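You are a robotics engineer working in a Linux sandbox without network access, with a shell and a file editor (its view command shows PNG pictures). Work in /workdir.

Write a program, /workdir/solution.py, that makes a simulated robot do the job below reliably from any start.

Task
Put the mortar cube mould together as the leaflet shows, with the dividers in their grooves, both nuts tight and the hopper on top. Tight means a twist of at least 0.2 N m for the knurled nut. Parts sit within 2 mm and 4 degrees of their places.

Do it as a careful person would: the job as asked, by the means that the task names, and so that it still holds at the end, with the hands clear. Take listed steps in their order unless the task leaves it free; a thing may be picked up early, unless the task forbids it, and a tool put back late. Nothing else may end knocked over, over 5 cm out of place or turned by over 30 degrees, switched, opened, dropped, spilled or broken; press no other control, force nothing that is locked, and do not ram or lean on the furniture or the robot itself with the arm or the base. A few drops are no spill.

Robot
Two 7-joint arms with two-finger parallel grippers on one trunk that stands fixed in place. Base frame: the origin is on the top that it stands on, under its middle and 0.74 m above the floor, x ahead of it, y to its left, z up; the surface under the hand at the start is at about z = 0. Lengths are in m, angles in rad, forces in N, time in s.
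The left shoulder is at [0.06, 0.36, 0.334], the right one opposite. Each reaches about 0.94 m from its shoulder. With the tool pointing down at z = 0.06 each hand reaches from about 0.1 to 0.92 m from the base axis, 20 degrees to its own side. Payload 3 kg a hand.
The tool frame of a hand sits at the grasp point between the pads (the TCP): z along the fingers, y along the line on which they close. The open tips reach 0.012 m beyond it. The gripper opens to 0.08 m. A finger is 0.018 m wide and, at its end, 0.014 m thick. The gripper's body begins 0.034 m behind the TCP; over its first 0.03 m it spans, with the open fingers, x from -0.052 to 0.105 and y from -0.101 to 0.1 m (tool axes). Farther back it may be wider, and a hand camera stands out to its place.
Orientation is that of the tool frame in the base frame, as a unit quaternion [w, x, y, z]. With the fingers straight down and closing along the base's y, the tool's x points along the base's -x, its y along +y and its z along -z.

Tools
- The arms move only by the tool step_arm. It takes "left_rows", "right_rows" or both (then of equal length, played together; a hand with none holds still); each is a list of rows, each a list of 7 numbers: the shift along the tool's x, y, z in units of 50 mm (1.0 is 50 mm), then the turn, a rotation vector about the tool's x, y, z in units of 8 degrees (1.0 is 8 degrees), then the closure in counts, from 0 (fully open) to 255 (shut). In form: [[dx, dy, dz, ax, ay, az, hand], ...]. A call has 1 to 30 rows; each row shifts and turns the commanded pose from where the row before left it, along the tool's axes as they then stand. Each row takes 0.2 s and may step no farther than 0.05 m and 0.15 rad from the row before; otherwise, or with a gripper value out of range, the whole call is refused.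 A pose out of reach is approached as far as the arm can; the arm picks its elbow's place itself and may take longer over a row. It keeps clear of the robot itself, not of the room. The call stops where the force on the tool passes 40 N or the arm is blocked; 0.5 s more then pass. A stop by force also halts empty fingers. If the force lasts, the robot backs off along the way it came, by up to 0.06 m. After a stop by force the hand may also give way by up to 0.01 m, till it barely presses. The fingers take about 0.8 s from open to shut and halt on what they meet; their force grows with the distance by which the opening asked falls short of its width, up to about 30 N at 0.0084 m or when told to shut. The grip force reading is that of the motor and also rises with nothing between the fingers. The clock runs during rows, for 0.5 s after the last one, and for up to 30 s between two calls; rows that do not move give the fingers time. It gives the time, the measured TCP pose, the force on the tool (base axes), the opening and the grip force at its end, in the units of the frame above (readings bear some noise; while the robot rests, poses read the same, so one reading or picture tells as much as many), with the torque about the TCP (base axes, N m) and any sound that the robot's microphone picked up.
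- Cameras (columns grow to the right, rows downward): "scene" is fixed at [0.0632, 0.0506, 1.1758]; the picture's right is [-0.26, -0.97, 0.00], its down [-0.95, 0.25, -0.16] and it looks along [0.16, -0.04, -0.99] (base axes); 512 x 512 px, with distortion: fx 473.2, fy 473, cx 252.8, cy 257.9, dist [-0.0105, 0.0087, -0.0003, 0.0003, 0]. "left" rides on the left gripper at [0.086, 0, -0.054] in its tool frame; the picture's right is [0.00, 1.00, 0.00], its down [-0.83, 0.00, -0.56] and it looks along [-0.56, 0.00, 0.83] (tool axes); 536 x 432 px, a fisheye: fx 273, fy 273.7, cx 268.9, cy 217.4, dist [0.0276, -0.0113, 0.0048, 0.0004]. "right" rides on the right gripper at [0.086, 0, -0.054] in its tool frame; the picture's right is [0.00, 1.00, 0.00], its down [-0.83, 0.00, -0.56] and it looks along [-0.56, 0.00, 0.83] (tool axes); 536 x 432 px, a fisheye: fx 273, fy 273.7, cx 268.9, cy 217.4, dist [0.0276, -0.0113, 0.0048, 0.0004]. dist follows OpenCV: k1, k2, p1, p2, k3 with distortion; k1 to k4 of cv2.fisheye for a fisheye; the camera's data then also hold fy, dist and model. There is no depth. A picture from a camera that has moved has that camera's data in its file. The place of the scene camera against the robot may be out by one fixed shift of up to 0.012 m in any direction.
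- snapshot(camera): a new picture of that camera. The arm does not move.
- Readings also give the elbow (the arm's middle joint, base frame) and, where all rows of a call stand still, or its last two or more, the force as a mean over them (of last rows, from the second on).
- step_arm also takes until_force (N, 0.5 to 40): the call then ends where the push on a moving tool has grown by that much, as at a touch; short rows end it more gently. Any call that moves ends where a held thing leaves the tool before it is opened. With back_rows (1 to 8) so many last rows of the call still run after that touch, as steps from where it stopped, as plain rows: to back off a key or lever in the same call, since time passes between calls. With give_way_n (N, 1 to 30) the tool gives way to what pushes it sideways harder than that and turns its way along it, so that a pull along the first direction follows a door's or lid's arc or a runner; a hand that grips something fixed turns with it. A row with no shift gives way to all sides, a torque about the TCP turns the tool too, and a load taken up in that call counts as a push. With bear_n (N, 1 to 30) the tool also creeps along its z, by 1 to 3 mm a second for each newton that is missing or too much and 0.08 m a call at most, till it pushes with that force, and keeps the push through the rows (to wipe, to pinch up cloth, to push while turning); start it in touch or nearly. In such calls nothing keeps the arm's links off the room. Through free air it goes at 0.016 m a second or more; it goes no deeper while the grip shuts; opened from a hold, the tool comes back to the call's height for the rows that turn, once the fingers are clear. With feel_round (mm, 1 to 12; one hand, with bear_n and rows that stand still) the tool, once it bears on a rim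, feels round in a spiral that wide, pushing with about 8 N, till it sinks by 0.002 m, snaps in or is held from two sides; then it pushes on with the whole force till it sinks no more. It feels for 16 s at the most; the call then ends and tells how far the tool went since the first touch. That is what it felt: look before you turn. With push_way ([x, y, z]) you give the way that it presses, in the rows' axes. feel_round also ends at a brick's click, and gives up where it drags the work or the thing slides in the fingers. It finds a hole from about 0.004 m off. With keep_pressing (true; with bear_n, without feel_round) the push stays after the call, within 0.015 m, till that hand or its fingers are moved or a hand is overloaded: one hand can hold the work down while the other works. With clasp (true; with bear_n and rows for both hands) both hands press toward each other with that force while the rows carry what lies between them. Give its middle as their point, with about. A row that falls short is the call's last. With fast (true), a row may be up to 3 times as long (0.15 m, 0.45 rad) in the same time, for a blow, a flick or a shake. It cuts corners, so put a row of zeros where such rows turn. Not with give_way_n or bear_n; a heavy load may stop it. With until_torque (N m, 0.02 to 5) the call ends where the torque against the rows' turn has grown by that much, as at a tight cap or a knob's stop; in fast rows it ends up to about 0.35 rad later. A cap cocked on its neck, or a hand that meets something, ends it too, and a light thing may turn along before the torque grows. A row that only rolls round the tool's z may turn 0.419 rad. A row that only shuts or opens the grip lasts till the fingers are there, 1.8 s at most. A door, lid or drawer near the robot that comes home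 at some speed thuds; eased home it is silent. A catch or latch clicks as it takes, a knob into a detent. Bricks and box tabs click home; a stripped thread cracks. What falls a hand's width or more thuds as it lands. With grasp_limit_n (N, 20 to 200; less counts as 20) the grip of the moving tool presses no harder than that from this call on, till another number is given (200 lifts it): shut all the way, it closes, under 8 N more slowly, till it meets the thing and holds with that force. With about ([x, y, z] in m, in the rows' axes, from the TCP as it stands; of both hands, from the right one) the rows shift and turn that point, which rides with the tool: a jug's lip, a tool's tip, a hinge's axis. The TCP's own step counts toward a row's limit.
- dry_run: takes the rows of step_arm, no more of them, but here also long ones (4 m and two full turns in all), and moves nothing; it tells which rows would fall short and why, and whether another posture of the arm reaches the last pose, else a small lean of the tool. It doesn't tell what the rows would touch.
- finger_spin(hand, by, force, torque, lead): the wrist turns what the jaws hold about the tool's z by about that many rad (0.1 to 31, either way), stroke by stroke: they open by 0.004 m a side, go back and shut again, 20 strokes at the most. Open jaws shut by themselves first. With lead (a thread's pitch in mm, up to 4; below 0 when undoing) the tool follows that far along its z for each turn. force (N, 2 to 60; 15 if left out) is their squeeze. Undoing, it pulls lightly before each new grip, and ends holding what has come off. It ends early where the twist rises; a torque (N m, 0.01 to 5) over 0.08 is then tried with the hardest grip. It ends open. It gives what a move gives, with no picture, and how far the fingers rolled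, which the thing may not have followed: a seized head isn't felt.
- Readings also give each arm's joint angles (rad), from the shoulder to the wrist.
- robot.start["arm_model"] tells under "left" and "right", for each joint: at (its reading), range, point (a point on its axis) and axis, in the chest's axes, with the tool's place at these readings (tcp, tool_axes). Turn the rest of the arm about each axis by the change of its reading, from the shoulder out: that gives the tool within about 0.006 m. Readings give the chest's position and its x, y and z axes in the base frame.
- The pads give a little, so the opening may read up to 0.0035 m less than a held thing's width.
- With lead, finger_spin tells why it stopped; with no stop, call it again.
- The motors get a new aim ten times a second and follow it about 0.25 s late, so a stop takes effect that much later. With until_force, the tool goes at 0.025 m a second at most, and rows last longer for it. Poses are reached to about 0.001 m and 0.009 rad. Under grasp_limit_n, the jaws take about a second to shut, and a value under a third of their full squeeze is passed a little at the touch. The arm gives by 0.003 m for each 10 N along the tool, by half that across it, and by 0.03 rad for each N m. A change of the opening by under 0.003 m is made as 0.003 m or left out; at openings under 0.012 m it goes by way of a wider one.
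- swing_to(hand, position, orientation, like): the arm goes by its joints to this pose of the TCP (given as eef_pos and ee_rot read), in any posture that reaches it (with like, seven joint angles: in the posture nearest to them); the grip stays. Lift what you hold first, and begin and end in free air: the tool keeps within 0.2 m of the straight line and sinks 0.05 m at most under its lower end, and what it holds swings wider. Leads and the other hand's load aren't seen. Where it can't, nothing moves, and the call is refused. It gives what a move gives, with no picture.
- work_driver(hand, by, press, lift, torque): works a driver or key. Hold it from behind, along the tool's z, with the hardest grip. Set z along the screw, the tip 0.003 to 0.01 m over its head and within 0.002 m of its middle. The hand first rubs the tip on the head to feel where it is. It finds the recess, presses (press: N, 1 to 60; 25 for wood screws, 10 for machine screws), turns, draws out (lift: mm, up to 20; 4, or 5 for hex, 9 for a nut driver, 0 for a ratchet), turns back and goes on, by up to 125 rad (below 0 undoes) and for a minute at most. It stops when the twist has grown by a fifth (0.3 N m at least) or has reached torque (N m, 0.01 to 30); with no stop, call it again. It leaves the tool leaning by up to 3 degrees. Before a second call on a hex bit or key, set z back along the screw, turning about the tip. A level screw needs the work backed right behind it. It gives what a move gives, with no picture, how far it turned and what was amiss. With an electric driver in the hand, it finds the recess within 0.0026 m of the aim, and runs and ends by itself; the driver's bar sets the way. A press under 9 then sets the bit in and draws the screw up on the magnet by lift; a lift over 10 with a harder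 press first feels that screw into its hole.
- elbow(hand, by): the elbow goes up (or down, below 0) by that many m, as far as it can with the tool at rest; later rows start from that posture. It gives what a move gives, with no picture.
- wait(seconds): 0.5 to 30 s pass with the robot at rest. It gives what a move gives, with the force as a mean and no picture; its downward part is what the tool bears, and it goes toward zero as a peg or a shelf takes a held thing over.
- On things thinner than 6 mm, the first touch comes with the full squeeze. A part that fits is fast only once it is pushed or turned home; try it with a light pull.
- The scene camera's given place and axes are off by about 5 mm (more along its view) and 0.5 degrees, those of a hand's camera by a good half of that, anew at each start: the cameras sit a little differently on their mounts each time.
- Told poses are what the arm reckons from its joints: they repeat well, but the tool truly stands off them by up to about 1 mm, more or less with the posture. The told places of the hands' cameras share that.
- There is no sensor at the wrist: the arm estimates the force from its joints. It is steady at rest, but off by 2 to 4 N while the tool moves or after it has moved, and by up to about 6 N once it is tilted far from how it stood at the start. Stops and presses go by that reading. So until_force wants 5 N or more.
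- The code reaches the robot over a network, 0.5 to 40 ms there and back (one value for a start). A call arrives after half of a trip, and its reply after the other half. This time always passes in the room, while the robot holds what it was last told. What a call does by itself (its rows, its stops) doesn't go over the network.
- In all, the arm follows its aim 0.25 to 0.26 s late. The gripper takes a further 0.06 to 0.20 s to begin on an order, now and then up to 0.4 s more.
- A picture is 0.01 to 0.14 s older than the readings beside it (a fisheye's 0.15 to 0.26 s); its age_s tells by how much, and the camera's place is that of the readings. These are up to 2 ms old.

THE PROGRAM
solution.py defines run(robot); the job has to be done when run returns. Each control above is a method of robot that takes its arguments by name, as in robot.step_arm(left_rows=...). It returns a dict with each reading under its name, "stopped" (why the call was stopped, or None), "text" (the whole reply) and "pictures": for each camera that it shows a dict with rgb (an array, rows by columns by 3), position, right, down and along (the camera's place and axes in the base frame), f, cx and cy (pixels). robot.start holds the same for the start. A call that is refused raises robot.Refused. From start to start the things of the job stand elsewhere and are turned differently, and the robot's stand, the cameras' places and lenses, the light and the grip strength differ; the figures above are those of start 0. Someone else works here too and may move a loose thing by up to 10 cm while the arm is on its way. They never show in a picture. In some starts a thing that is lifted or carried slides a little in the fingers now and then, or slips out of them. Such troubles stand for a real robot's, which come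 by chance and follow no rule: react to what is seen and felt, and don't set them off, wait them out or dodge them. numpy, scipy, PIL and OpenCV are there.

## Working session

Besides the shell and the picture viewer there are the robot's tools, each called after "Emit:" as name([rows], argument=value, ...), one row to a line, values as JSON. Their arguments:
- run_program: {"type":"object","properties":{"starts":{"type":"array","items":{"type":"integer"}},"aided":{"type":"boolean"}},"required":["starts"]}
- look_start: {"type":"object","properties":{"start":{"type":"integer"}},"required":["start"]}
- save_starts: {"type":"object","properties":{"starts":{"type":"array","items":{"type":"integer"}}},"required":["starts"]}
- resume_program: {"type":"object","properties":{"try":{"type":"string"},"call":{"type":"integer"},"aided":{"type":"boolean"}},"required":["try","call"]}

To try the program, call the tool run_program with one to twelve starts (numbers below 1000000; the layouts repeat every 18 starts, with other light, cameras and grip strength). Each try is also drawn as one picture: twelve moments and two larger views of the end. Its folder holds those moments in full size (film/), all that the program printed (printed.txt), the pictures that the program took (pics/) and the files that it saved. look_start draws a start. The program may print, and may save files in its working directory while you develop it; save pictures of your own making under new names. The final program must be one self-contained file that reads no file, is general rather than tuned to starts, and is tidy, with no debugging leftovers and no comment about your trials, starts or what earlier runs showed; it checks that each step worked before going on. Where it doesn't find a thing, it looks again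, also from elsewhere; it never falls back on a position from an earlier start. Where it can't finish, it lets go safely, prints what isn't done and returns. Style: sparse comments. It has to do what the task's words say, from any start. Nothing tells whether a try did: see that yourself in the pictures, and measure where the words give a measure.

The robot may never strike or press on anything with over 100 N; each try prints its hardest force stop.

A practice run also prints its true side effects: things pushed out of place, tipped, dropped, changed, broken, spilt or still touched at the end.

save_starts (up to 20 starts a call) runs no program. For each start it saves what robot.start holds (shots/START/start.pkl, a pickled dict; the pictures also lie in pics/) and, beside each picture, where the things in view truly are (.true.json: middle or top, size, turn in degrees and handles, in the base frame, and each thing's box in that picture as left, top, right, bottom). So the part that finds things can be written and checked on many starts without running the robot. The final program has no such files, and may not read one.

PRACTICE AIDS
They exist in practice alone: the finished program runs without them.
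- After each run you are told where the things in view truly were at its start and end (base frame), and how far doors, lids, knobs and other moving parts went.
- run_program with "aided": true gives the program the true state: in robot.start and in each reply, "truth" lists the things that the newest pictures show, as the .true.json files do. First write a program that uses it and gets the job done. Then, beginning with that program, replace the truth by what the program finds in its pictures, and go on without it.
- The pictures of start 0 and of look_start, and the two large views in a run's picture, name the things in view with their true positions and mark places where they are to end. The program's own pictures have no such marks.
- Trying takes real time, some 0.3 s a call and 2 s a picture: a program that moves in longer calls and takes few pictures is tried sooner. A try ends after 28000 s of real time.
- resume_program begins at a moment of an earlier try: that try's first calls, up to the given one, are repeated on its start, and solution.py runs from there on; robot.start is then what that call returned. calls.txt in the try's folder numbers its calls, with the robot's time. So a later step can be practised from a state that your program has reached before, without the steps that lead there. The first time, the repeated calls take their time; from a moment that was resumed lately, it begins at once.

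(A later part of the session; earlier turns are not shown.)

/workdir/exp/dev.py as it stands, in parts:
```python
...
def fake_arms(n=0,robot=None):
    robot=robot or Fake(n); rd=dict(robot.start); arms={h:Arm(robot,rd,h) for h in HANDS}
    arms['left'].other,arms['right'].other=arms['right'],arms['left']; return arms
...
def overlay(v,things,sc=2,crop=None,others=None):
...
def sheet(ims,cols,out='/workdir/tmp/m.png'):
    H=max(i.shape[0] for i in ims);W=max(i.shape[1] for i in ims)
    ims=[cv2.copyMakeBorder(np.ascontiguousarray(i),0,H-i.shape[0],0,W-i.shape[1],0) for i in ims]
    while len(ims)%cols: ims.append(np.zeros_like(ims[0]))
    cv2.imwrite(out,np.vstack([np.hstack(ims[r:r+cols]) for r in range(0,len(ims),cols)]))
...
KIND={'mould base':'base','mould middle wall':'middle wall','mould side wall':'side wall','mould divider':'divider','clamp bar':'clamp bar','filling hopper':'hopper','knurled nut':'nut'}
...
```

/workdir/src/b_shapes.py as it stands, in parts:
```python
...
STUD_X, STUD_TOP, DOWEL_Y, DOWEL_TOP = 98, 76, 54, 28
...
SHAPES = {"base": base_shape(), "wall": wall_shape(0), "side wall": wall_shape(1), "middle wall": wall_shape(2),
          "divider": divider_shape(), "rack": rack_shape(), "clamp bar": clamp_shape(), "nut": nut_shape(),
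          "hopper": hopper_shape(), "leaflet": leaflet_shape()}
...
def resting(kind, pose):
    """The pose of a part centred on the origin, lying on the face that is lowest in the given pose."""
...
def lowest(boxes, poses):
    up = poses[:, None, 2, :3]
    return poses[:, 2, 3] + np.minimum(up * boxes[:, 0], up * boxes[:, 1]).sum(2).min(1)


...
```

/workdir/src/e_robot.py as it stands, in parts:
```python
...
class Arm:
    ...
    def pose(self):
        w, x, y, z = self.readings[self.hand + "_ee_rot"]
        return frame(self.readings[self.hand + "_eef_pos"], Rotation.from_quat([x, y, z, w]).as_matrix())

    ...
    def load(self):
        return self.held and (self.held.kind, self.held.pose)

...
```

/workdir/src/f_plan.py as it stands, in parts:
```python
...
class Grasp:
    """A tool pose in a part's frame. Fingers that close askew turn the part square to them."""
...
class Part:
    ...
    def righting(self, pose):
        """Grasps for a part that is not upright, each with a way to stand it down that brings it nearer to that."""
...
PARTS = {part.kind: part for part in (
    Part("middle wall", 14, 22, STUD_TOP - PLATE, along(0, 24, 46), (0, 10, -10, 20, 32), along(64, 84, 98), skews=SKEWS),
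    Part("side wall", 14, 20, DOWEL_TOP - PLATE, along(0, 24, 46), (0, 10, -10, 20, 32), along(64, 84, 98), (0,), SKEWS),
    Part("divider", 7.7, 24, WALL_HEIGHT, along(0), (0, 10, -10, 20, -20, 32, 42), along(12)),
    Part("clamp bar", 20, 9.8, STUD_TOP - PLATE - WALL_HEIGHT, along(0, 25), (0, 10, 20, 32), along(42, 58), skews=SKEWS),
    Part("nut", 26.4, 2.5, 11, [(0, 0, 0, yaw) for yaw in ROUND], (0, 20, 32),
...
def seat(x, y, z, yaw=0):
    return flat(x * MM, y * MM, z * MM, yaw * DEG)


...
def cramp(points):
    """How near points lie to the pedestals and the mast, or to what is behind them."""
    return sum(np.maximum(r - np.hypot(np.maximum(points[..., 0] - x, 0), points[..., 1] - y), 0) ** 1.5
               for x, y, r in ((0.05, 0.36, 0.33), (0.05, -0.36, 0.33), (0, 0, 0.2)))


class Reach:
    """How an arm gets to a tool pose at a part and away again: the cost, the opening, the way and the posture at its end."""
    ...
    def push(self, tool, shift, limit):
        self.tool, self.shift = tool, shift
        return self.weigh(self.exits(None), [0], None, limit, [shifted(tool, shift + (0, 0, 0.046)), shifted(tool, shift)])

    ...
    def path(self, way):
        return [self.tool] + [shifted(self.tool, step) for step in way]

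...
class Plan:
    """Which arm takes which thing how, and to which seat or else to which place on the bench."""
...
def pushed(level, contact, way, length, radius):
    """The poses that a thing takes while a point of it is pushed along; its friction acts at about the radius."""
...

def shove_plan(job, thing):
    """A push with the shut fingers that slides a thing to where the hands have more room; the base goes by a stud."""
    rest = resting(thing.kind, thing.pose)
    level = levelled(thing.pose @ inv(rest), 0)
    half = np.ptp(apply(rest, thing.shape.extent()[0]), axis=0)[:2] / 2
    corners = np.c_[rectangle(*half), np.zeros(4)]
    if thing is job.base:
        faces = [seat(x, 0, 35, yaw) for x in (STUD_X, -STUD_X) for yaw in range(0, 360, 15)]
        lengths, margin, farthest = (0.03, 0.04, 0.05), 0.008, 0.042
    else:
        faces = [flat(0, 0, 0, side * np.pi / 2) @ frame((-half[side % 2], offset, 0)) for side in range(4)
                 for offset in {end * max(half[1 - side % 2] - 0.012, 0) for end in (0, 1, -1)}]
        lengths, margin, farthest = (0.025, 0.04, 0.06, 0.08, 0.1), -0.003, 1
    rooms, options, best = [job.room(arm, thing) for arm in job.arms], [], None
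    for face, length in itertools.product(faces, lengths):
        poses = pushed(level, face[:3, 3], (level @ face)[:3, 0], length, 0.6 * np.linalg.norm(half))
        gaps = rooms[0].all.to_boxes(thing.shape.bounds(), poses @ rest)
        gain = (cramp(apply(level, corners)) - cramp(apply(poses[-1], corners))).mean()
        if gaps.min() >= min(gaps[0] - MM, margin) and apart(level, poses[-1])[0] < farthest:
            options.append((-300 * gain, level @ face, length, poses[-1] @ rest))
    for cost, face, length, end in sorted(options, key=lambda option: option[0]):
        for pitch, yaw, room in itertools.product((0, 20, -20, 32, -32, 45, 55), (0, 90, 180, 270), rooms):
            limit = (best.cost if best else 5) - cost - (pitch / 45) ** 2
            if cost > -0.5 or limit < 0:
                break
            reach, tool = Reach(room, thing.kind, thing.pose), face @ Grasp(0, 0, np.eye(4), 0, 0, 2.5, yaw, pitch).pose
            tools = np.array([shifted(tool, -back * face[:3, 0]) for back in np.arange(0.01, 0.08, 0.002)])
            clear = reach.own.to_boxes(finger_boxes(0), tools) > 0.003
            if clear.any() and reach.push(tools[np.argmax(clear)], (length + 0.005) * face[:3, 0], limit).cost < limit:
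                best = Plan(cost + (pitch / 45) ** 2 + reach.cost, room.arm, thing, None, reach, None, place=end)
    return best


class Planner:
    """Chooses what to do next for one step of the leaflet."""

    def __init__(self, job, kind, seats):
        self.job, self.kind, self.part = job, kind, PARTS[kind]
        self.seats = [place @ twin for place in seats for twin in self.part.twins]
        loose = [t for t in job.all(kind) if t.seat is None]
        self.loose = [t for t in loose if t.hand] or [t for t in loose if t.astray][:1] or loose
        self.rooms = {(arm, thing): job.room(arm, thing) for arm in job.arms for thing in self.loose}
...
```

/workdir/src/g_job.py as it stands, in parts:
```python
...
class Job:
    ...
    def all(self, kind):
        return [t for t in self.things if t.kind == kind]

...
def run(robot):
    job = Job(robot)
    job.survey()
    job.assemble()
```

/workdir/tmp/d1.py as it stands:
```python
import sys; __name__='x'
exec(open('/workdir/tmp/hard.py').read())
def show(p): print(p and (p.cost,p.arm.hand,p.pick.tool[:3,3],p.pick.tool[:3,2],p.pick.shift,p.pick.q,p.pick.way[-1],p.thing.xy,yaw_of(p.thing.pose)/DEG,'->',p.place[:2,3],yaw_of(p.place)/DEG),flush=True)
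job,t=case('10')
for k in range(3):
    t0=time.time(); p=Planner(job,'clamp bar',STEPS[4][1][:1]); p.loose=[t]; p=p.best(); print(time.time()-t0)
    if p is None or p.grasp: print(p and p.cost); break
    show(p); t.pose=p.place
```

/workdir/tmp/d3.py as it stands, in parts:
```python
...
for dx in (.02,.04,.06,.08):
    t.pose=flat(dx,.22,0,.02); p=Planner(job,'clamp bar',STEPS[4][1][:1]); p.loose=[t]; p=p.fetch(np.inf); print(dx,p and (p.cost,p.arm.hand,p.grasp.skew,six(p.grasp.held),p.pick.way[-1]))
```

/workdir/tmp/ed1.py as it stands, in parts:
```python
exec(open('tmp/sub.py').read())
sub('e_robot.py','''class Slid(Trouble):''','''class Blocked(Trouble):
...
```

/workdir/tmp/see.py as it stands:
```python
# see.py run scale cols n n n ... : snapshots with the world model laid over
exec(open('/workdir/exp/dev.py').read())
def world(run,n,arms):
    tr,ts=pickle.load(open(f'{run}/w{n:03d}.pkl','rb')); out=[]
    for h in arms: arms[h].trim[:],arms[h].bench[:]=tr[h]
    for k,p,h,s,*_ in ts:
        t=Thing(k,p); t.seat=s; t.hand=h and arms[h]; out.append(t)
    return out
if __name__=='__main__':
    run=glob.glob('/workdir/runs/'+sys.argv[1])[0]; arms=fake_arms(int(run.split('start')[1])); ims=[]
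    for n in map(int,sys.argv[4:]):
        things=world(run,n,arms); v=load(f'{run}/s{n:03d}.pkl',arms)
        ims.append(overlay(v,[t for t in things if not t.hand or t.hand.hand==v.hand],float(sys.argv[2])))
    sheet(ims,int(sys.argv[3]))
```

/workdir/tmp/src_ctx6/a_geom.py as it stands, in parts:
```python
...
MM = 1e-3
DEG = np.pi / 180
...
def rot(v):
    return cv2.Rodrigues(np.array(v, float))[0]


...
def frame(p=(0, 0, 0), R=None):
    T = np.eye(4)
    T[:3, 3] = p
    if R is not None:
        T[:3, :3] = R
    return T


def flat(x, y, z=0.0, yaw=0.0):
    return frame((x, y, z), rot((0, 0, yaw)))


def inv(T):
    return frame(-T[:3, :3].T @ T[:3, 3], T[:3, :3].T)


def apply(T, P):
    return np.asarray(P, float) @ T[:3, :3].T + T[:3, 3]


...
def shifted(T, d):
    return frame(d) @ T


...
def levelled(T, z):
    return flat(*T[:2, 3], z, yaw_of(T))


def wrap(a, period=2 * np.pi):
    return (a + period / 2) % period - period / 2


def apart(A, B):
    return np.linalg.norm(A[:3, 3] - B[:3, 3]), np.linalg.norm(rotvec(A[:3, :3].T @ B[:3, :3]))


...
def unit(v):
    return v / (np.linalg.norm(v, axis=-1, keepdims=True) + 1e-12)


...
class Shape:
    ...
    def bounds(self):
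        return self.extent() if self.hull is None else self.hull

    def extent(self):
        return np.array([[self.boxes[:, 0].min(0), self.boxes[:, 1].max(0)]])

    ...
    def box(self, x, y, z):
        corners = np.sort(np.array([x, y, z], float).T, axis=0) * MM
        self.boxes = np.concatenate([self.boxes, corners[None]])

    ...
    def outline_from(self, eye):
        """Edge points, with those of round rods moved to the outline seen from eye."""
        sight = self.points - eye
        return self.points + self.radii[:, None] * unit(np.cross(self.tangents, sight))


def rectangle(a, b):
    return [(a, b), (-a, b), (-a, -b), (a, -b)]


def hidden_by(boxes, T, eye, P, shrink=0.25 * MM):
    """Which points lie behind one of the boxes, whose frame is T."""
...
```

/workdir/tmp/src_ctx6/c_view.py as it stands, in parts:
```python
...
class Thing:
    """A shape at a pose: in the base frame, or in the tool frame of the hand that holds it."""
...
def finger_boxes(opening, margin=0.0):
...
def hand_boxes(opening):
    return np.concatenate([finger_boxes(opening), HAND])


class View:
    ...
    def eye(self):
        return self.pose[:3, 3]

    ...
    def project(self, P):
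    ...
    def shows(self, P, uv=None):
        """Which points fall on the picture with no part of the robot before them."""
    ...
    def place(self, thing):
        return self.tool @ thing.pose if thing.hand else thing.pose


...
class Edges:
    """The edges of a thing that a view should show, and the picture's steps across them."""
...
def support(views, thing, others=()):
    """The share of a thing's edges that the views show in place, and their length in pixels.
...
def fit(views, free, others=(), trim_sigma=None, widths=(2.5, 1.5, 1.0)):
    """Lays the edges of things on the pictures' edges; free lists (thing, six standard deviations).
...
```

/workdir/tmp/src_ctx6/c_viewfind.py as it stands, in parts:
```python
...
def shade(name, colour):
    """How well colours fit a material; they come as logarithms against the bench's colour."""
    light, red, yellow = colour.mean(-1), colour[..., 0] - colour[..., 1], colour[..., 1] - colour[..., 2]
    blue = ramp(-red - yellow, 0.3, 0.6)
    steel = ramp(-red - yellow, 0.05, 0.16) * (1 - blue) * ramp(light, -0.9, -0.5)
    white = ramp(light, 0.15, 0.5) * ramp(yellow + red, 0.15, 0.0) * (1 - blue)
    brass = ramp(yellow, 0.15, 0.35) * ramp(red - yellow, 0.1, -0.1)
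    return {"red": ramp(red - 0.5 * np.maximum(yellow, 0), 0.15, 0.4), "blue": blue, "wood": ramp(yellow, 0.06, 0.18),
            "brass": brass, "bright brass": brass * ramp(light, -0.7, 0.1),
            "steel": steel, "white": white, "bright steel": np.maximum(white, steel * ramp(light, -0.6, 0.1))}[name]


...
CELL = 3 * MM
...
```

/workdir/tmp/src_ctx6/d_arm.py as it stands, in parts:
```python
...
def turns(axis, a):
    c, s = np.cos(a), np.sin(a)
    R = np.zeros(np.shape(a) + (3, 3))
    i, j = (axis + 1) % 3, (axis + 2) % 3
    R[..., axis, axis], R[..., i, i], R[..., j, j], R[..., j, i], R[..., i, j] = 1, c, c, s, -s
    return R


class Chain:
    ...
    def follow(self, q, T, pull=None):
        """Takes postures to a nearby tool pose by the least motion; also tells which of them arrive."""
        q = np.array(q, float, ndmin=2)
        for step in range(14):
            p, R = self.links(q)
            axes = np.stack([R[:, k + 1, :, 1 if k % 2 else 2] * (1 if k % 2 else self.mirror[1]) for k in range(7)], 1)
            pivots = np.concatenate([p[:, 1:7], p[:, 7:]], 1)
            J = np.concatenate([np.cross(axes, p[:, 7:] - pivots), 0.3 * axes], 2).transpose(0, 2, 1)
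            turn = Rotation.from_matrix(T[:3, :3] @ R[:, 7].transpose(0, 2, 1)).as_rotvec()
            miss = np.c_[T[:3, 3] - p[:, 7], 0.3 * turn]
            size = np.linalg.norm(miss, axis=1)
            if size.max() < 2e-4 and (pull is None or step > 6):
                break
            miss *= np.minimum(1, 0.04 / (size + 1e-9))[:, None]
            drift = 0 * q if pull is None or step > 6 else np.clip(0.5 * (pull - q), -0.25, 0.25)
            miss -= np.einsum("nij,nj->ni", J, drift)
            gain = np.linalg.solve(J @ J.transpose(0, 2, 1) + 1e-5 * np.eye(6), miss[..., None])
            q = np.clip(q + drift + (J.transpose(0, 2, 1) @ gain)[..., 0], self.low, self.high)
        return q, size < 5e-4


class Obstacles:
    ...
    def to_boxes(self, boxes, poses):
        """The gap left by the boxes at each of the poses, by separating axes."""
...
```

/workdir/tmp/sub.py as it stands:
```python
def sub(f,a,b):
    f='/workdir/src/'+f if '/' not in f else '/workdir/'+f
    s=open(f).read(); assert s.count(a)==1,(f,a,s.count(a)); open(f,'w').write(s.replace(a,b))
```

```bash
cd /workdir && export OMP_NUM_THREADS=1; python - <<'E'
exec(open('tmp/sub.py').read())
s=open('src/f_plan.py').read()
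a=s.index('def shove_plan'); b=s.index('class Planner:')
s=s[:a]+'''def shove_plan(job, thing):
    """A push with the shut fingers that slides a thing to where the hands have more room.

    The base is pushed by a stud, a part by a side or else dragged by its top."""
    rest = resting(thing.kind, thing.pose)
    level = levelled(thing.pose @ inv(rest), 0)
    half = np.ptp(apply(rest, thing.shape.extent()[0]), axis=0) / 2
    corners = np.c_[rectangle(*half[:2]), np.zeros(4)]
    if thing is job.base:
        spots = [(seat(x, 0, 35, yaw), False) for x in (STUD_X, -STUD_X) for yaw in range(0, 360, 15)]
        lengths, margin, farthest = (0.03, 0.04, 0.05), 0.008, 0.042
    else:
        spots = [(flat(0, 0, 0, side * np.pi / 2) @ frame((-half[side % 2], offset, 2.5 * MM)), False) for side in range(4)
                 for offset in {end * max(half[1 - side % 2] - 0.012, 0) for end in (0, 1, -1)}]
        spots += [(flat(share * half[0], 0, 2 * half[2] - 3 * MM, yaw * DEG), True)
                  for share in (0, 0.3, -0.3, 0.7, -0.7) for yaw in range(0, 360, 30) if half[2] < half[1]]
        lengths, margin, farthest = (0.03, 0.06, 0.09), -0.003, 1
    rooms, options, best = [job.room(arm, thing) for arm in job.arms], [], None
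    for (spot, on_top), length in itertools.product(spots, lengths):
        poses = pushed(level, spot[:3, 3], (level @ spot)[:3, 0], length, 0.6 * np.hypot(*half[:2]))
        gaps = rooms[0].all.to_boxes(thing.shape.bounds(), poses @ rest)
        gain = (cramp(apply(level, corners)) - cramp(apply(poses[-1], corners))).mean()
        if gain > 0.002 and gaps.min() >= min(gaps[0] - MM, margin) and apart(level, poses[-1])[0] < farthest:
            options.append((3 * on_top - 300 * gain, level @ spot, on_top, length, poses[-1] @ rest))
    for cost, spot, on_top, length, end in sorted(options, key=lambda option: option[0]):
        for pitch, yaw, room in itertools.product((0, 20, -20, 32, -32, 45, 55), (0, 90, 180, 270), rooms):
            limit = (best.cost if best else 8) - cost - (pitch / 45) ** 2
            if limit < 0:
                break
            reach, tool = Reach(room, thing.kind, thing.pose), spot @ Grasp(0, 0, np.eye(4), 0, 0, 0, yaw, pitch).pose
            while not on_top and reach.own.to_boxes(finger_boxes(0), tool[None])[0] < 0.003:
                tool = shifted(tool, -0.002 * spot[:3, 0])
            if reach.push(tool, (length + 0.005) * spot[:3, 0], limit).cost < limit:
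                best = Plan(cost + (pitch / 45) ** 2 + reach.cost, room.arm, thing, None, reach, None, place=end)
    return best


'''+s[b:]
s=s.replace('(spot, on_top)','(contact, on_top)').replace('pushed(level, spot[:3, 3], (level @ spot)','pushed(level, contact[:3, 3], (level @ contact)').replace('level @ spot, on_top','level @ contact, on_top').replace('cost, spot, on_top','cost, contact, on_top').replace('spot @ Grasp','contact @ Grasp').replace('* spot[:3, 0]','* contact[:3, 0]').replace('spots = [(','contacts = [(').replace('spots += [(','contacts += [(').replace('product(spots, lengths)','product(contacts, lengths)').replace('\n                 for offset in {end','\n                    for offset in {end').replace('\n                  for share in (0','\n                     for share in (0')
open('src/f_plan.py','w').write(s)
E
timeout 450 python tmp/d1.py
```

```text
21.770092487335205
(np.float64(0.27214562101469486), 'right', array([0.05, 0.22, 0.03]), array([-0.27,  0.45, -0.85]), array([ 0.03, -0.06,  0.  ]), array([ 0.5 ,  0.76,  0.88,  2.23, -1.32,  0.11,  0.31]), array([0.  , 0.  , 0.09]), array([-0.  ,  0.22]), np.float64(1.2231108522428056), '->', array([0.03, 0.19]), np.float64(-27.752943899339794))
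13.590555191040039
2.1703950337540303
```

```bash
cd /workdir && export OMP_NUM_THREADS=1; cat > src/c_viewhunt.py <<'E'


# ---------------------------------------------------------------- finding a part that may lie any way

MATERIALS = {"middle wall": "bright steel", "side wall": "bright steel", "divider": "bright brass", "nut": "brass",
             "clamp bar": "red", "hopper": "blue"}
ANY_WAY = np.array([3 * MM] * 3 + [6 * DEG] * 3)
QUARTER_TURNS = Rotation.create_group("O").as_matrix()
BINS = 12


def direction_bins(v):
    return np.rint(np.arctan2(v[..., 1], v[..., 0]) * BINS / np.pi).astype(int) % BINS


def stray_edges(view, known):
    """For each direction, how far every pixel is from an edge that none of the known things explains."""
    dx, dy = (cv2.Sobel(view.smooth, cv2.CV_32F, *order) for order in ((1, 0), (0, 1)))
    edges = (cv2.Canny(dx.astype(np.int16), dy.astype(np.int16), 22, 45, L2gradient=True) > 0) & (view.free > 0)
    across = 0.5 * np.angle(sum(cv2.blur(t.sum(2), (3, 3)) * k for t, k in ((dx * dx - dy * dy, 1), (dx * dy, 2j))))
    maps = np.array([~edges | (np.abs(wrap(across + np.pi / 2 - k * np.pi / BINS, np.pi)) > 0.33) for k in range(BINS)])
    maps = maps.astype(np.uint8)
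    for thing in known:
        e = Edges(view, thing, known, 0, 0)
        for uv, k in zip(np.rint(e.uv).astype(int).tolist(), direction_bins(e.normal) + BINS // 2):
            for near in (-1, 0, 1):
                cv2.circle(maps[(k + near) % BINS], uv, 2, 1, -1)
    return np.array([cv2.distanceTransform(m, cv2.DIST_L2, 3) for m in maps])


class Hunt:
    """Breeds poses of a part, starting where its colour shows, till they fit the stray edges of several views."""

    def __init__(self, views, kind, known, centre, reach):
        self.views, self.kind, self.known, self.shape = views, kind, known, SHAPES[kind]
        self.random = np.random.default_rng(0)
        self.maps = [stray_edges(view, known) for view in views]
        self.middle = self.shape.extent()[0].mean(0)
        self.corner = np.r_[centre - reach, 0]
        self.heights = self.height_map(2 * reach)
        self.open, self.seeds = self.colour_seeds(2 * reach)
        self.sights = cKDTree(unit(self.random.normal(size=(300, 3))))
        self.points, self.tangents, self.lengths = (np.array(column) for column in zip(*map(self.aspect, self.sights.data)))
        self.hull = self.shape.points[::len(self.shape.points) // 60 + 1] - self.middle

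    def height_map(self, size):
        heights = np.zeros((int(size / MM),) * 2, np.float32)
        boxes = [apply(t.pose, list(itertools.product(*box.T))) for t in self.known if not t.hand for box in t.shape.boxes]
        for corners in sorted(boxes, key=lambda corners: corners[:, 2].max()):
            outline = cv2.convexHull(np.rint((corners - self.corner)[:, 1::-1] / MM).astype(np.int32))
            cv2.fillConvexPoly(heights, outline, corners[:, 2].max())
        return cv2.erode(heights, np.ones((5, 5)))

    def colour_seeds(self, size):
        """Which cells of the space each view looks into, and the cells in which all see the part's colour."""
        cells = (int(size / CELL),) * 2 + (int(0.1 / CELL),)
        P = self.corner + (np.indices(cells).reshape(3, -1).T + 0.5) * CELL
        free = np.flatnonzero(P[:, 2] > self.lookup(self.heights, P, MM))
        seen, colour = np.zeros((len(self.views), len(P)), bool), np.zeros(len(P))
        for view, shown in zip(self.views, seen):
            i = free[view.shows(P[free])]
            for thing in self.known:
                near = np.flatnonzero(hidden_by(thing.shape.extent(), view.place(thing), view.eye, P[i], 0))
                i = np.delete(i, near[hidden_by(thing.shape.boxes, view.place(thing), view.eye, P[i[near]], 0)])
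            u, v = view.project(P[i]).astype(int).T
            shown[i] = True
            colour[i] += shade(MATERIALS[self.kind], np.log((view.rgb + 4) / (view.bench + 4)))[v, u]
        odds = (colour / (seen.sum(0) + 1)) ** 6 + 1e-12
        return seen.reshape(-1, *cells), P[self.random.choice(len(P), 40000, p=odds / odds.sum())]

    def aspect(self, sight):
        """Some of the edge points seen from a direction, their tangents, and the length that each stands for."""
        shape, eye = self.shape, self.middle + 0.3 * sight
        points = shape.outline_from(eye)
        weight = ~hidden_by(shape.boxes, np.eye(4), eye, points) * np.linalg.norm(np.cross(shape.tangents, sight), axis=1)
        some = np.searchsorted(np.cumsum(weight), (np.arange(36) + 0.5) / 36 * weight.sum())
        return points[some] - self.middle, shape.tangents[some], weight.sum() / len(points) / 36

    def lookup(self, table, P, cell):
        index = np.clip(((P - self.corner) / cell).astype(int)[..., :table.ndim], 0, np.array(table.shape) - 1)
        return table[tuple(np.moveaxis(index, -1, 0))]

    def clearance(self, R, p):
        P = self.hull @ R.transpose(0, 2, 1) + p[:, None]
        return P[..., 2] - self.lookup(self.heights, P, MM)

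    def score(self, R, p, blur):
        gaps = self.clearance(R, p)
        total = -60 * np.clip(-gaps - blur / 2, 0, 0.01).mean(1) - 2 * np.maximum(gaps.min(1) - blur, 0)
        for view, maps, seen in zip(self.views, self.maps, self.open):
            k = self.sights.query(unit(np.einsum("ni,nij->nj", view.eye - p, R)))[1]
            P = self.points[k] @ R.transpose(0, 2, 1) + p[:, None]
            uv = view.project(P)
            bins = direction_bins(view.project(P + MM * self.tangents[k] @ R.transpose(0, 2, 1)) - uv)
            u, v = np.moveaxis(np.clip(np.rint(uv).astype(int), 0, np.array(maps.shape[:0:-1]) - 1), -1, 0)
            match = 1 / (1 + (np.minimum(maps[bins, v, u], 99) * MM / blur) ** 2) - 0.3
            total += (match * self.lookup(seen, P, CELL)).sum(1) * self.lengths[k] / len(self.views)
        return total

    def poses(self):
        random, n = self.random, len(self.seeds)
        size = np.ptp(self.shape.extent()[0], axis=0)
        radii = np.sqrt(size @ size - size ** 2) / 2.5
        steady = QUARTER_TURNS[np.abs(QUARTER_TURNS[:, 2]) @ size < 0.05]
        lean = random.normal(size=(n, 3)) * np.minimum(0.015 / radii, 0.5) * (random.random((n, 1)) < 0.6)
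        R = turns(2, random.uniform(0, 7, n)) @ random.choice(steady, n) @ Rotation.from_rotvec(lean).as_matrix()
        boxes = random.choice(self.shape.boxes, n)
        p = self.seeds - np.einsum("nij,nj->ni", R, random.uniform(boxes[:, 0], boxes[:, 1]) - self.middle)
        p[:, 2] -= self.clearance(R, p).min(1)
        score = np.concatenate([self.score(R[k:k + 4000], p[k:k + 4000], 4 * MM) for k in range(0, n, 4000)])
        for count, blur in zip(np.geomspace(400, 12, 28).astype(int), np.geomspace(4 * MM, 1.2 * MM, 28)):
            order = np.argsort(-score)[:3000]
            corners = np.c_[p[order], (R[order] * size).reshape(-1, 9) / 2]
            twins = cKDTree(corners).query_pairs(2.5 * blur, output_type="ndarray")[:, 1]
            parents = np.repeat(np.delete(order, twins)[:count], 20)
            steps = random.normal(size=(len(parents), 6)) * random.exponential(blur / 2, (len(parents), 1))
            steps *= random.random(steps.shape) < 0.6
            turn = Rotation.from_rotvec(steps[:, 3:] / radii).as_matrix()
            steps[::20], turn[::20], turn[1::20] = 0, np.eye(3), random.choice(QUARTER_TURNS, len(parents) // 20)
            R, p = R[parents] @ turn, p[parents] + np.einsum("nij,nj->ni", R[parents], steps[:, :3])
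            score = self.score(R, p, blur)
            best = score.reshape(-1, 20).argmax(1) + np.arange(0, len(score), 20)
            R, p, score = R[best], p[best], score[best]
        return [frame(p[k] - R[k] @ self.middle, R[k]) for k in np.argsort(-score)]

    def worth(self, thing):
        fit(self.views, [(thing, ANY_WAY)], self.known)
        edges = [Edges(view, thing, self.known, 2.5, 0) for view in self.views]
        return sum(e.length @ (e.found() - 0.5) for e in edges if len(e))

    def best(self):
        """The part as it fits best, also when it is turned over."""
        found = max((Thing(self.kind, pose) for pose in self.poses()[:4]), key=self.worth)
        size = np.ptp(self.shape.extent()[0], axis=0)
        alike = QUARTER_TURNS[(np.abs(np.abs(QUARTER_TURNS) @ size - size) < 0.006).all(1)]
        return max((Thing(self.kind, found.pose @ frame(self.middle - R @ self.middle, R)) for R in alike), key=self.worth)
E
cat > exp/t_hunt.py <<'E'
exec(open('/workdir/tmp/see.py').read().split("if __name__")[0])
import re
def cases():
    out=[]
    for f in sorted(glob.glob('/workdir/runs/020_*/log.txt')):
        for l in open(f):
            m=re.match(r'## drop (.*) (\d+) (\d+) (\d+)$',l)
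            if m: out.append((os.path.dirname(f),m[1],int(m[2]),int(m[3]),int(m[4])))
    return out
def crop(v,t,others,sc=2,r=None):
    c=v.project(apply(t.pose,t.shape.extent()[0].mean(0))); r=r or (125 if np.ptp(t.shape.extent()[0],axis=0).max()>.1 else 50)
    c=np.clip(c,r,(536-r,432-r)); s=250/r/2
    return overlay(v,[t],s,(c[0]-r,c[1]-r,c[0]+r,c[1]+r),others)
def one(run,kind,i,a,b):
    arms=fake_arms(int(run.split('start')[1])); things=world(run,a,arms); t=things[i] if isinstance(i,int) else i(things); assert t.kind==kind
    views=[load(f'{run}/s{n:03d}.pkl',arms) for n in range(a,b)]; others=[o for o in things if o is not t]
    t0=time.time(); h=Hunt(views,kind,others,t.xy,.2); t1=time.time(); f=h.best()
    P=apply(f.pose,list(itertools.product(*f.shape.extent()[0].T))); c=P.mean(0)
    tr=[x for v in views for x in (v.truth or []) if KIND.get(x['name'])==kind]
    x=min(tr,key=lambda x:np.linalg.norm(np.array(x['centre'][:2])-c[:2]),default=None)
    print(run[-2:],a,kind,'sup %.2f %.0f'%support(views,f,others),'up',f.pose[2,:3],'z %.0f %.0f'%(P[:,2].min()*1e3,P[:,2].max()*1e3),'away %.0f'%(np.linalg.norm(c[:2]-t.xy)*1e3),x and ('err %.0f'%(np.linalg.norm(np.array(x['centre'][:2])-c[:2])*1e3),x['foot_top_z']),'%.0f+%.0fs'%(t1-t0,time.time()-t1),flush=True)
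    return crop(views[0],f,others)
if __name__=='__main__':
    cs=cases(); sel=eval(sys.argv[1]); sheet([one(*cs[k]) for k in sel],6,f'/workdir/tmp/{sys.argv[2]}.png')
E
(timeout 570 python exp/t_hunt.py "range(0,12)" m1 > tmp/h1.txt 2>&1 &); timeout 570 python exp/t_hunt.py "range(12,24)" m2; sleep 10; cat tmp/h1.txt
```

```text
46 45 divider sup 0.85 961 up [ 0.01 -1.    0.  ] z 0 8 away 35 ('err 1', [0.0, 0.008]) 3+4s
46 54 divider sup 0.89 494 up [-0.01 -1.   -0.02] z -1 9 away 224 ('err 1', [0.0, 0.008]) 3+4s
46 63 clamp bar sup 0.88 2001 up [ 0. -0.  1.] z 47 65 away 32 ('err 1', [0.047, 0.065]) 3+5s
46 72 nut sup 0.76 442 up [ 0.03 -0.01  1.  ] z 15 33 away 13 ('err 357', [0.0, 0.017]) 3+4s
46 81 divider sup 0.93 619 up [0.01 1.   0.02] z -0 9 away 116 ('err 0', [0.0, 0.008]) 3+5s
46 90 hopper sup 0.87 7308 up [0.05 0.46 0.89] z 1 103 away 41 ('err 0', [0.0, 0.104]) 3+5s
48 10 side wall sup 0.94 3565 up [ 0.   -0.01  1.  ] z 15 55 away 15 ('err 1', [0.015, 0.055]) 4+5s
48 19 middle wall sup 0.93 4187 up [ 0.  1. -0.] z 0 14 away 63 ('err 1', [0.0, 0.014]) 3+5s
48 34 side wall sup 0.91 3487 up [0.08 0.   1.  ] z -0 57 away 73 ('err 1', [0.0, 0.058]) 3+5s
48 43 divider sup 0.78 909 up [ 0. -0. -1.] z 15 55 away 84 ('err 1', [0.015, 0.055]) 3+4s
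48 52 divider sup 0.79 854 up [-0.   -0.01 -1.  ] z -1 39 away 76 None 3+4s
48 61 clamp bar sup 0.90 1630 up [-0.   -1.    0.02] z -0 21 away 24 None 3+5s
36 10 side wall sup 0.87 3045 up [0.   0.02 1.  ] z 14 55 away 24 ('err 1', [0.015, 0.055]) 4+5s
36 19 middle wall sup 0.87 4209 up [ 0.27 -0.94  0.18] z 1 80 away 52 ('err 1', [0.0, 0.081]) 4+5s
36 28 divider sup 0.76 884 up [0.   0.01 1.  ] z -0 40 away 13 ('err 1', [0.0, 0.04]) 3+5s
36 37 divider sup 0.76 978 up [ 0.01  1.   -0.01] z -0 8 away 113 ('err 0', [0.0, 0.008]) 3+4s
36 48 nut sup 0.60 586 up [-0.26  0.97 -0.03] z 14 45 away 64 ('err 416', [0.0, 0.017]) 3+4s
45 10 side wall sup 0.93 3091 up [ 0.11 -0.99  0.  ] z 0 38 away 70 ('err 1', [0.0, 0.038]) 3+5s
45 19 middle wall sup 0.90 4572 up [-0.02 -0.01  1.  ] z 15 59 away 33 ('err 1', [0.015, 0.059]) 3+5s
45 28 side wall sup 0.92 1986 up [ 0.1   0.97 -0.23] z -1 43 away 199 ('err 124', [0.0, 0.038]) 3+5s
45 37 divider sup 0.83 856 up [-0.2  -0.81  0.55] z -1 36 away 22 ('err 1', [-0.001, 0.036]) 3+4s
45 48 clamp bar sup 0.87 1718 up [ 0. -1. -0.] z 14 35 away 14 ('err 1', [0.015, 0.035]) 3+5s
45 57 nut sup 0.56 457 up [-0.08 -0.73  0.68] z -2 30 away 99 ('err 2', [-0.006, 0.035]) 3+3s
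46 36 divider sup 0.77 955 up [-0. -1.  0.] z -0 8 away 74 ('err 1', [0.0, 0.008]) 3+4s
```

```bash
cd /workdir && export OMP_NUM_THREADS=1; (timeout 570 python exp/t_hunt.py "range(24,30)" m3 > tmp/h1.txt 2>&1 &); timeout 570 python exp/t_hunt.py "range(30,37)" m4; sleep 5; cat tmp/h1.txt; python -c "
import cv2,numpy as np
cv2.imwrite('tmp/m.png',np.vstack([cv2.imread(f'tmp/m{k}.png')[:500,:1500] for k in (1,2)]))"
```

```text
49 70 nut sup 0.66 480 up [ 0.7  -0.67 -0.26] z -6 32 away 41 ('err 415', [0.0, 0.017]) 3+3s
53 10 side wall sup 0.96 4090 up [-0.  1.  0.] z 15 29 away 31 ('err 0', [0.015, 0.029]) 3+5s
53 19 middle wall sup 0.92 4412 up [ 0.15 -0.    0.99] z -0 71 away 23 ('err 1', [0.0, 0.071]) 3+5s
53 34 side wall sup 0.93 3483 up [-0.17 -0.1   0.98] z 0 79 away 18 ('err 0', [0.0, 0.078]) 3+5s
53 43 divider sup 0.83 953 up [0.43 0.9  0.01] z -0 26 away 55 ('err 1', [0.0, 0.026]) 3+5s
53 52 divider sup 0.72 962 up [0.33 0.93 0.17] z 14 43 away 34 ('err 1', [0.015, 0.042]) 3+5s
53 61 clamp bar sup 0.87 2109 up [ 0.    1.   -0.02] z -0 20 away 8 ('err 0', [0.0, 0.02]) 3+5s
49 10 side wall sup 0.92 4441 up [-0.07  1.   -0.01] z 15 44 away 42 ('err 0', [0.015, 0.044]) 4+5s
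49 19 middle wall sup 0.87 4132 up [ 0.22 -0.15  0.96] z -0 89 away 39 ('err 1', [0.0, 0.089]) 3+5s
49 34 side wall sup 0.89 3758 up [-0.  1. -0.] z -0 14 away 48 ('err 1', [0.0, 0.014]) 3+5s
49 43 divider sup 0.60 737 up [ 0.02  0.99 -0.17] z 5 20 away 10 ('err 5', [0.0, 0.022]) 3+5s
49 52 divider sup 0.85 1062 up [ 0.01  1.   -0.03] z -0 9 away 137 ('err 1', [0.0, 0.008]) 3+5s
49 61 clamp bar sup 0.90 2239 up [0. 0. 1.] z -0 18 away 15 ('err 1', [0.0, 0.018]) 3+5s
```

View /workdir/tmp/m.png

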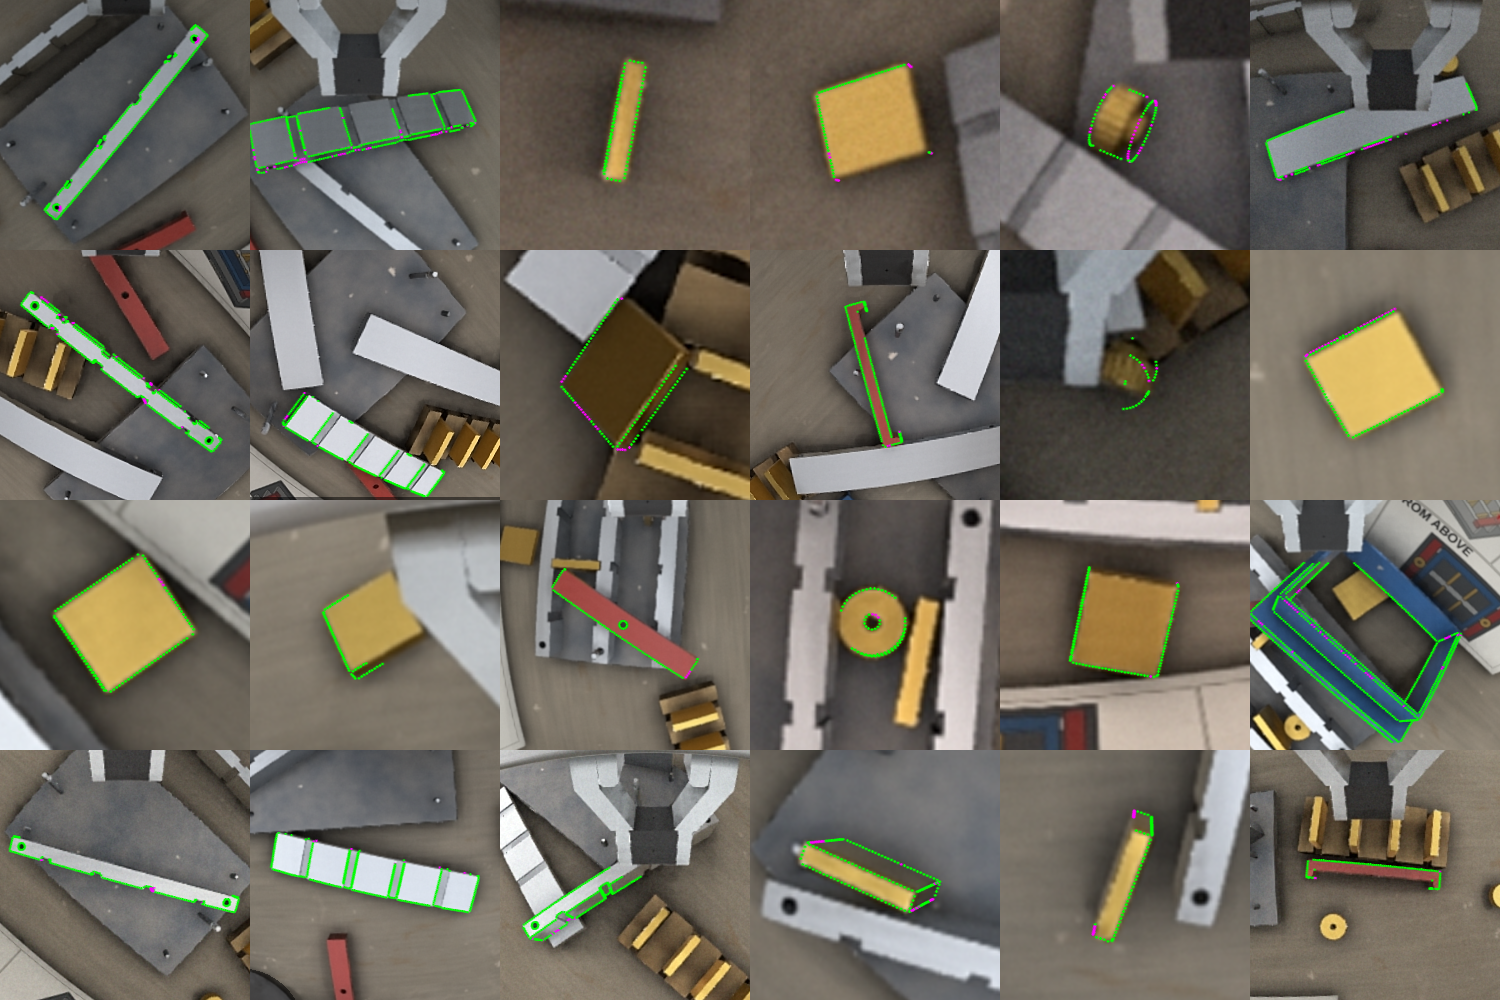

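```bash
cd /workdir && export OMP_NUM_THREADS=1; cat > tmp/d4.py <<'E'
exec(open('/workdir/exp/dev.py').read())
for kind in ('side wall','divider','clamp bar','nut'):
    for name,R in (('flat',rot((np.pi/2,0,0))),('end',rot((0,np.pi/2,0))),('over',rot((0,np.pi,0)))):
        if name=='over' and kind!='clamp bar' or kind=='nut' and name=='flat': continue
        o=PARTS[kind].righting(frame(R=R)); rest=resting(kind,frame(R=R))
        print(kind,name,len(o))
        for c,g,goal in o[:8:2]:
            A,B=rest@g.pose,goal@g.pose
            print('   %.1f w%.0f'%(c,g.width*1e3),A[:3,3]*1e3,'p%.0f'%(np.arcsin(A[2,0])/DEG),'->',B[:3,3]*1e3,'p%.0f'%(np.arcsin(B[2,0])/DEG),'up',goal[2,:3],lowest(hand_boxes(g.jaws[0]),np.array([A,B]))*1e3)
E
python tmp/d4.py
```

```text
side wall flat 64
   11.8 w40 [ 0.    0.   16.32] p28 -> [  0.    -9.32 109.  ] p-62 up [1. 0. 0.] [ 1.5 34.3]
   11.8 w40 [ 0.    0.   16.32] p28 -> [  0.     9.32 109.  ] p-62 up [-1.  0.  0.] [ 1.5 34.3]
   11.8 w40 [ 0.    0.   16.82] p28 -> [  0.    -9.82 109.  ] p-62 up [1. 0. 0.] [ 2.  34.3]
   11.8 w40 [ 0.    0.   16.82] p28 -> [  0.     9.82 109.  ] p-62 up [-1.  0.  0.] [ 2.  34.3]
side wall end 60
   10.0 w14 [-14.     0.   202.82] p-28 -> [-93.82   0.    34.  ] p62 up [ 0.  0. -1.] [188.     3.17]
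   10.4 w14 [-14.     0.   212.82] p-28 -> [-103.82    0.     34.  ] p62 up [ 0.  0. -1.] [198.     3.17]
   10.6 w14 [-14.     0.   220.82] p-28 -> [-111.82    0.     34.  ] p62 up [ 0.  0. -1.] [206.     3.17]
   10.8 w14 [ -6.   0. 203.] p-38 -> [-94.   0.  26.] p52 up [ 0.  0. -1.] [171.18   5.17]
divider flat 4
   3.8 w45 [  0.   -14.    16.32] p-28 -> [ 0.   12.47 34.  ] p62 up [0. 0. 1.] [1.5  3.17]
   11.8 w40 [-16.3    0.    16.32] p-28 -> [ 0.   12.47 38.6 ] p62 up [-1.  0.  0.] [1.5  7.77]
divider end 38
   4.3 w8 [-14.     0.    29.42] p-28 -> [-7.12  0.   34.  ] p62 up [ 0.  0. -1.] [14.6   3.17]
   4.6 w8 [-14.     0.    39.42] p-28 -> [-17.12   0.    34.  ] p62 up [ 0.  0. -1.] [24.6   3.17]
   4.9 w8 [-14.     0.    47.42] p-28 -> [-25.12   0.    34.  ] p62 up [ 0.  0. -1.] [32.6   3.17]
   5.3 w8 [-6.   0.  39.6] p-38 -> [-17.3   0.   26. ] p52 up [ 0.  0. -1.] [7.78 5.17]
clamp bar flat 68
   11.8 w18 [ 0.    0.   16.32] p-28 -> [ 0.    6.32 68.3 ] p62 up [-1.  0.  0.] [ 1.5  37.47]
   12.0 w18 [ 0.    0.   22.82] p-28 -> [ 0.   12.82 68.3 ] p62 up [-1.  0.  0.] [ 8.   37.47]
   12.1 w18 [44.3   0.   16.32] p28 -> [  0.    -6.32 112.6 ] p-62 up [1. 0. 0.] [ 1.5 37.9]
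   12.1 w18 [-44.3    0.    16.32] p28 -> [  0.     6.32 112.6 ] p-62 up [-1.  0.  0.] [ 1.5 37.9]
clamp bar end 0
clamp bar over 60
   11.8 w20 [ 0.    0.   16.32] p-28 -> [-7.32  0.   68.3 ] p62 up [-1.  0.  0.] [ 1.5  37.47]
   11.9 w20 [ 0.    0.   20.82] p-28 -> [-11.82   0.    68.3 ] p62 up [-1.  0.  0.] [ 6.   37.47]
   12.1 w20 [44.3   0.   16.32] p28 -> [ -7.32   0.   112.6 ] p-62 up [1. 0. 0.] [ 1.5 37.9]
   12.1 w20 [-44.3    0.    16.32] p28 -> [ -7.32   0.   112.6 ] p-62 up [-1.  0.  0.] [ 1.5 37.9]
nut end 0
```

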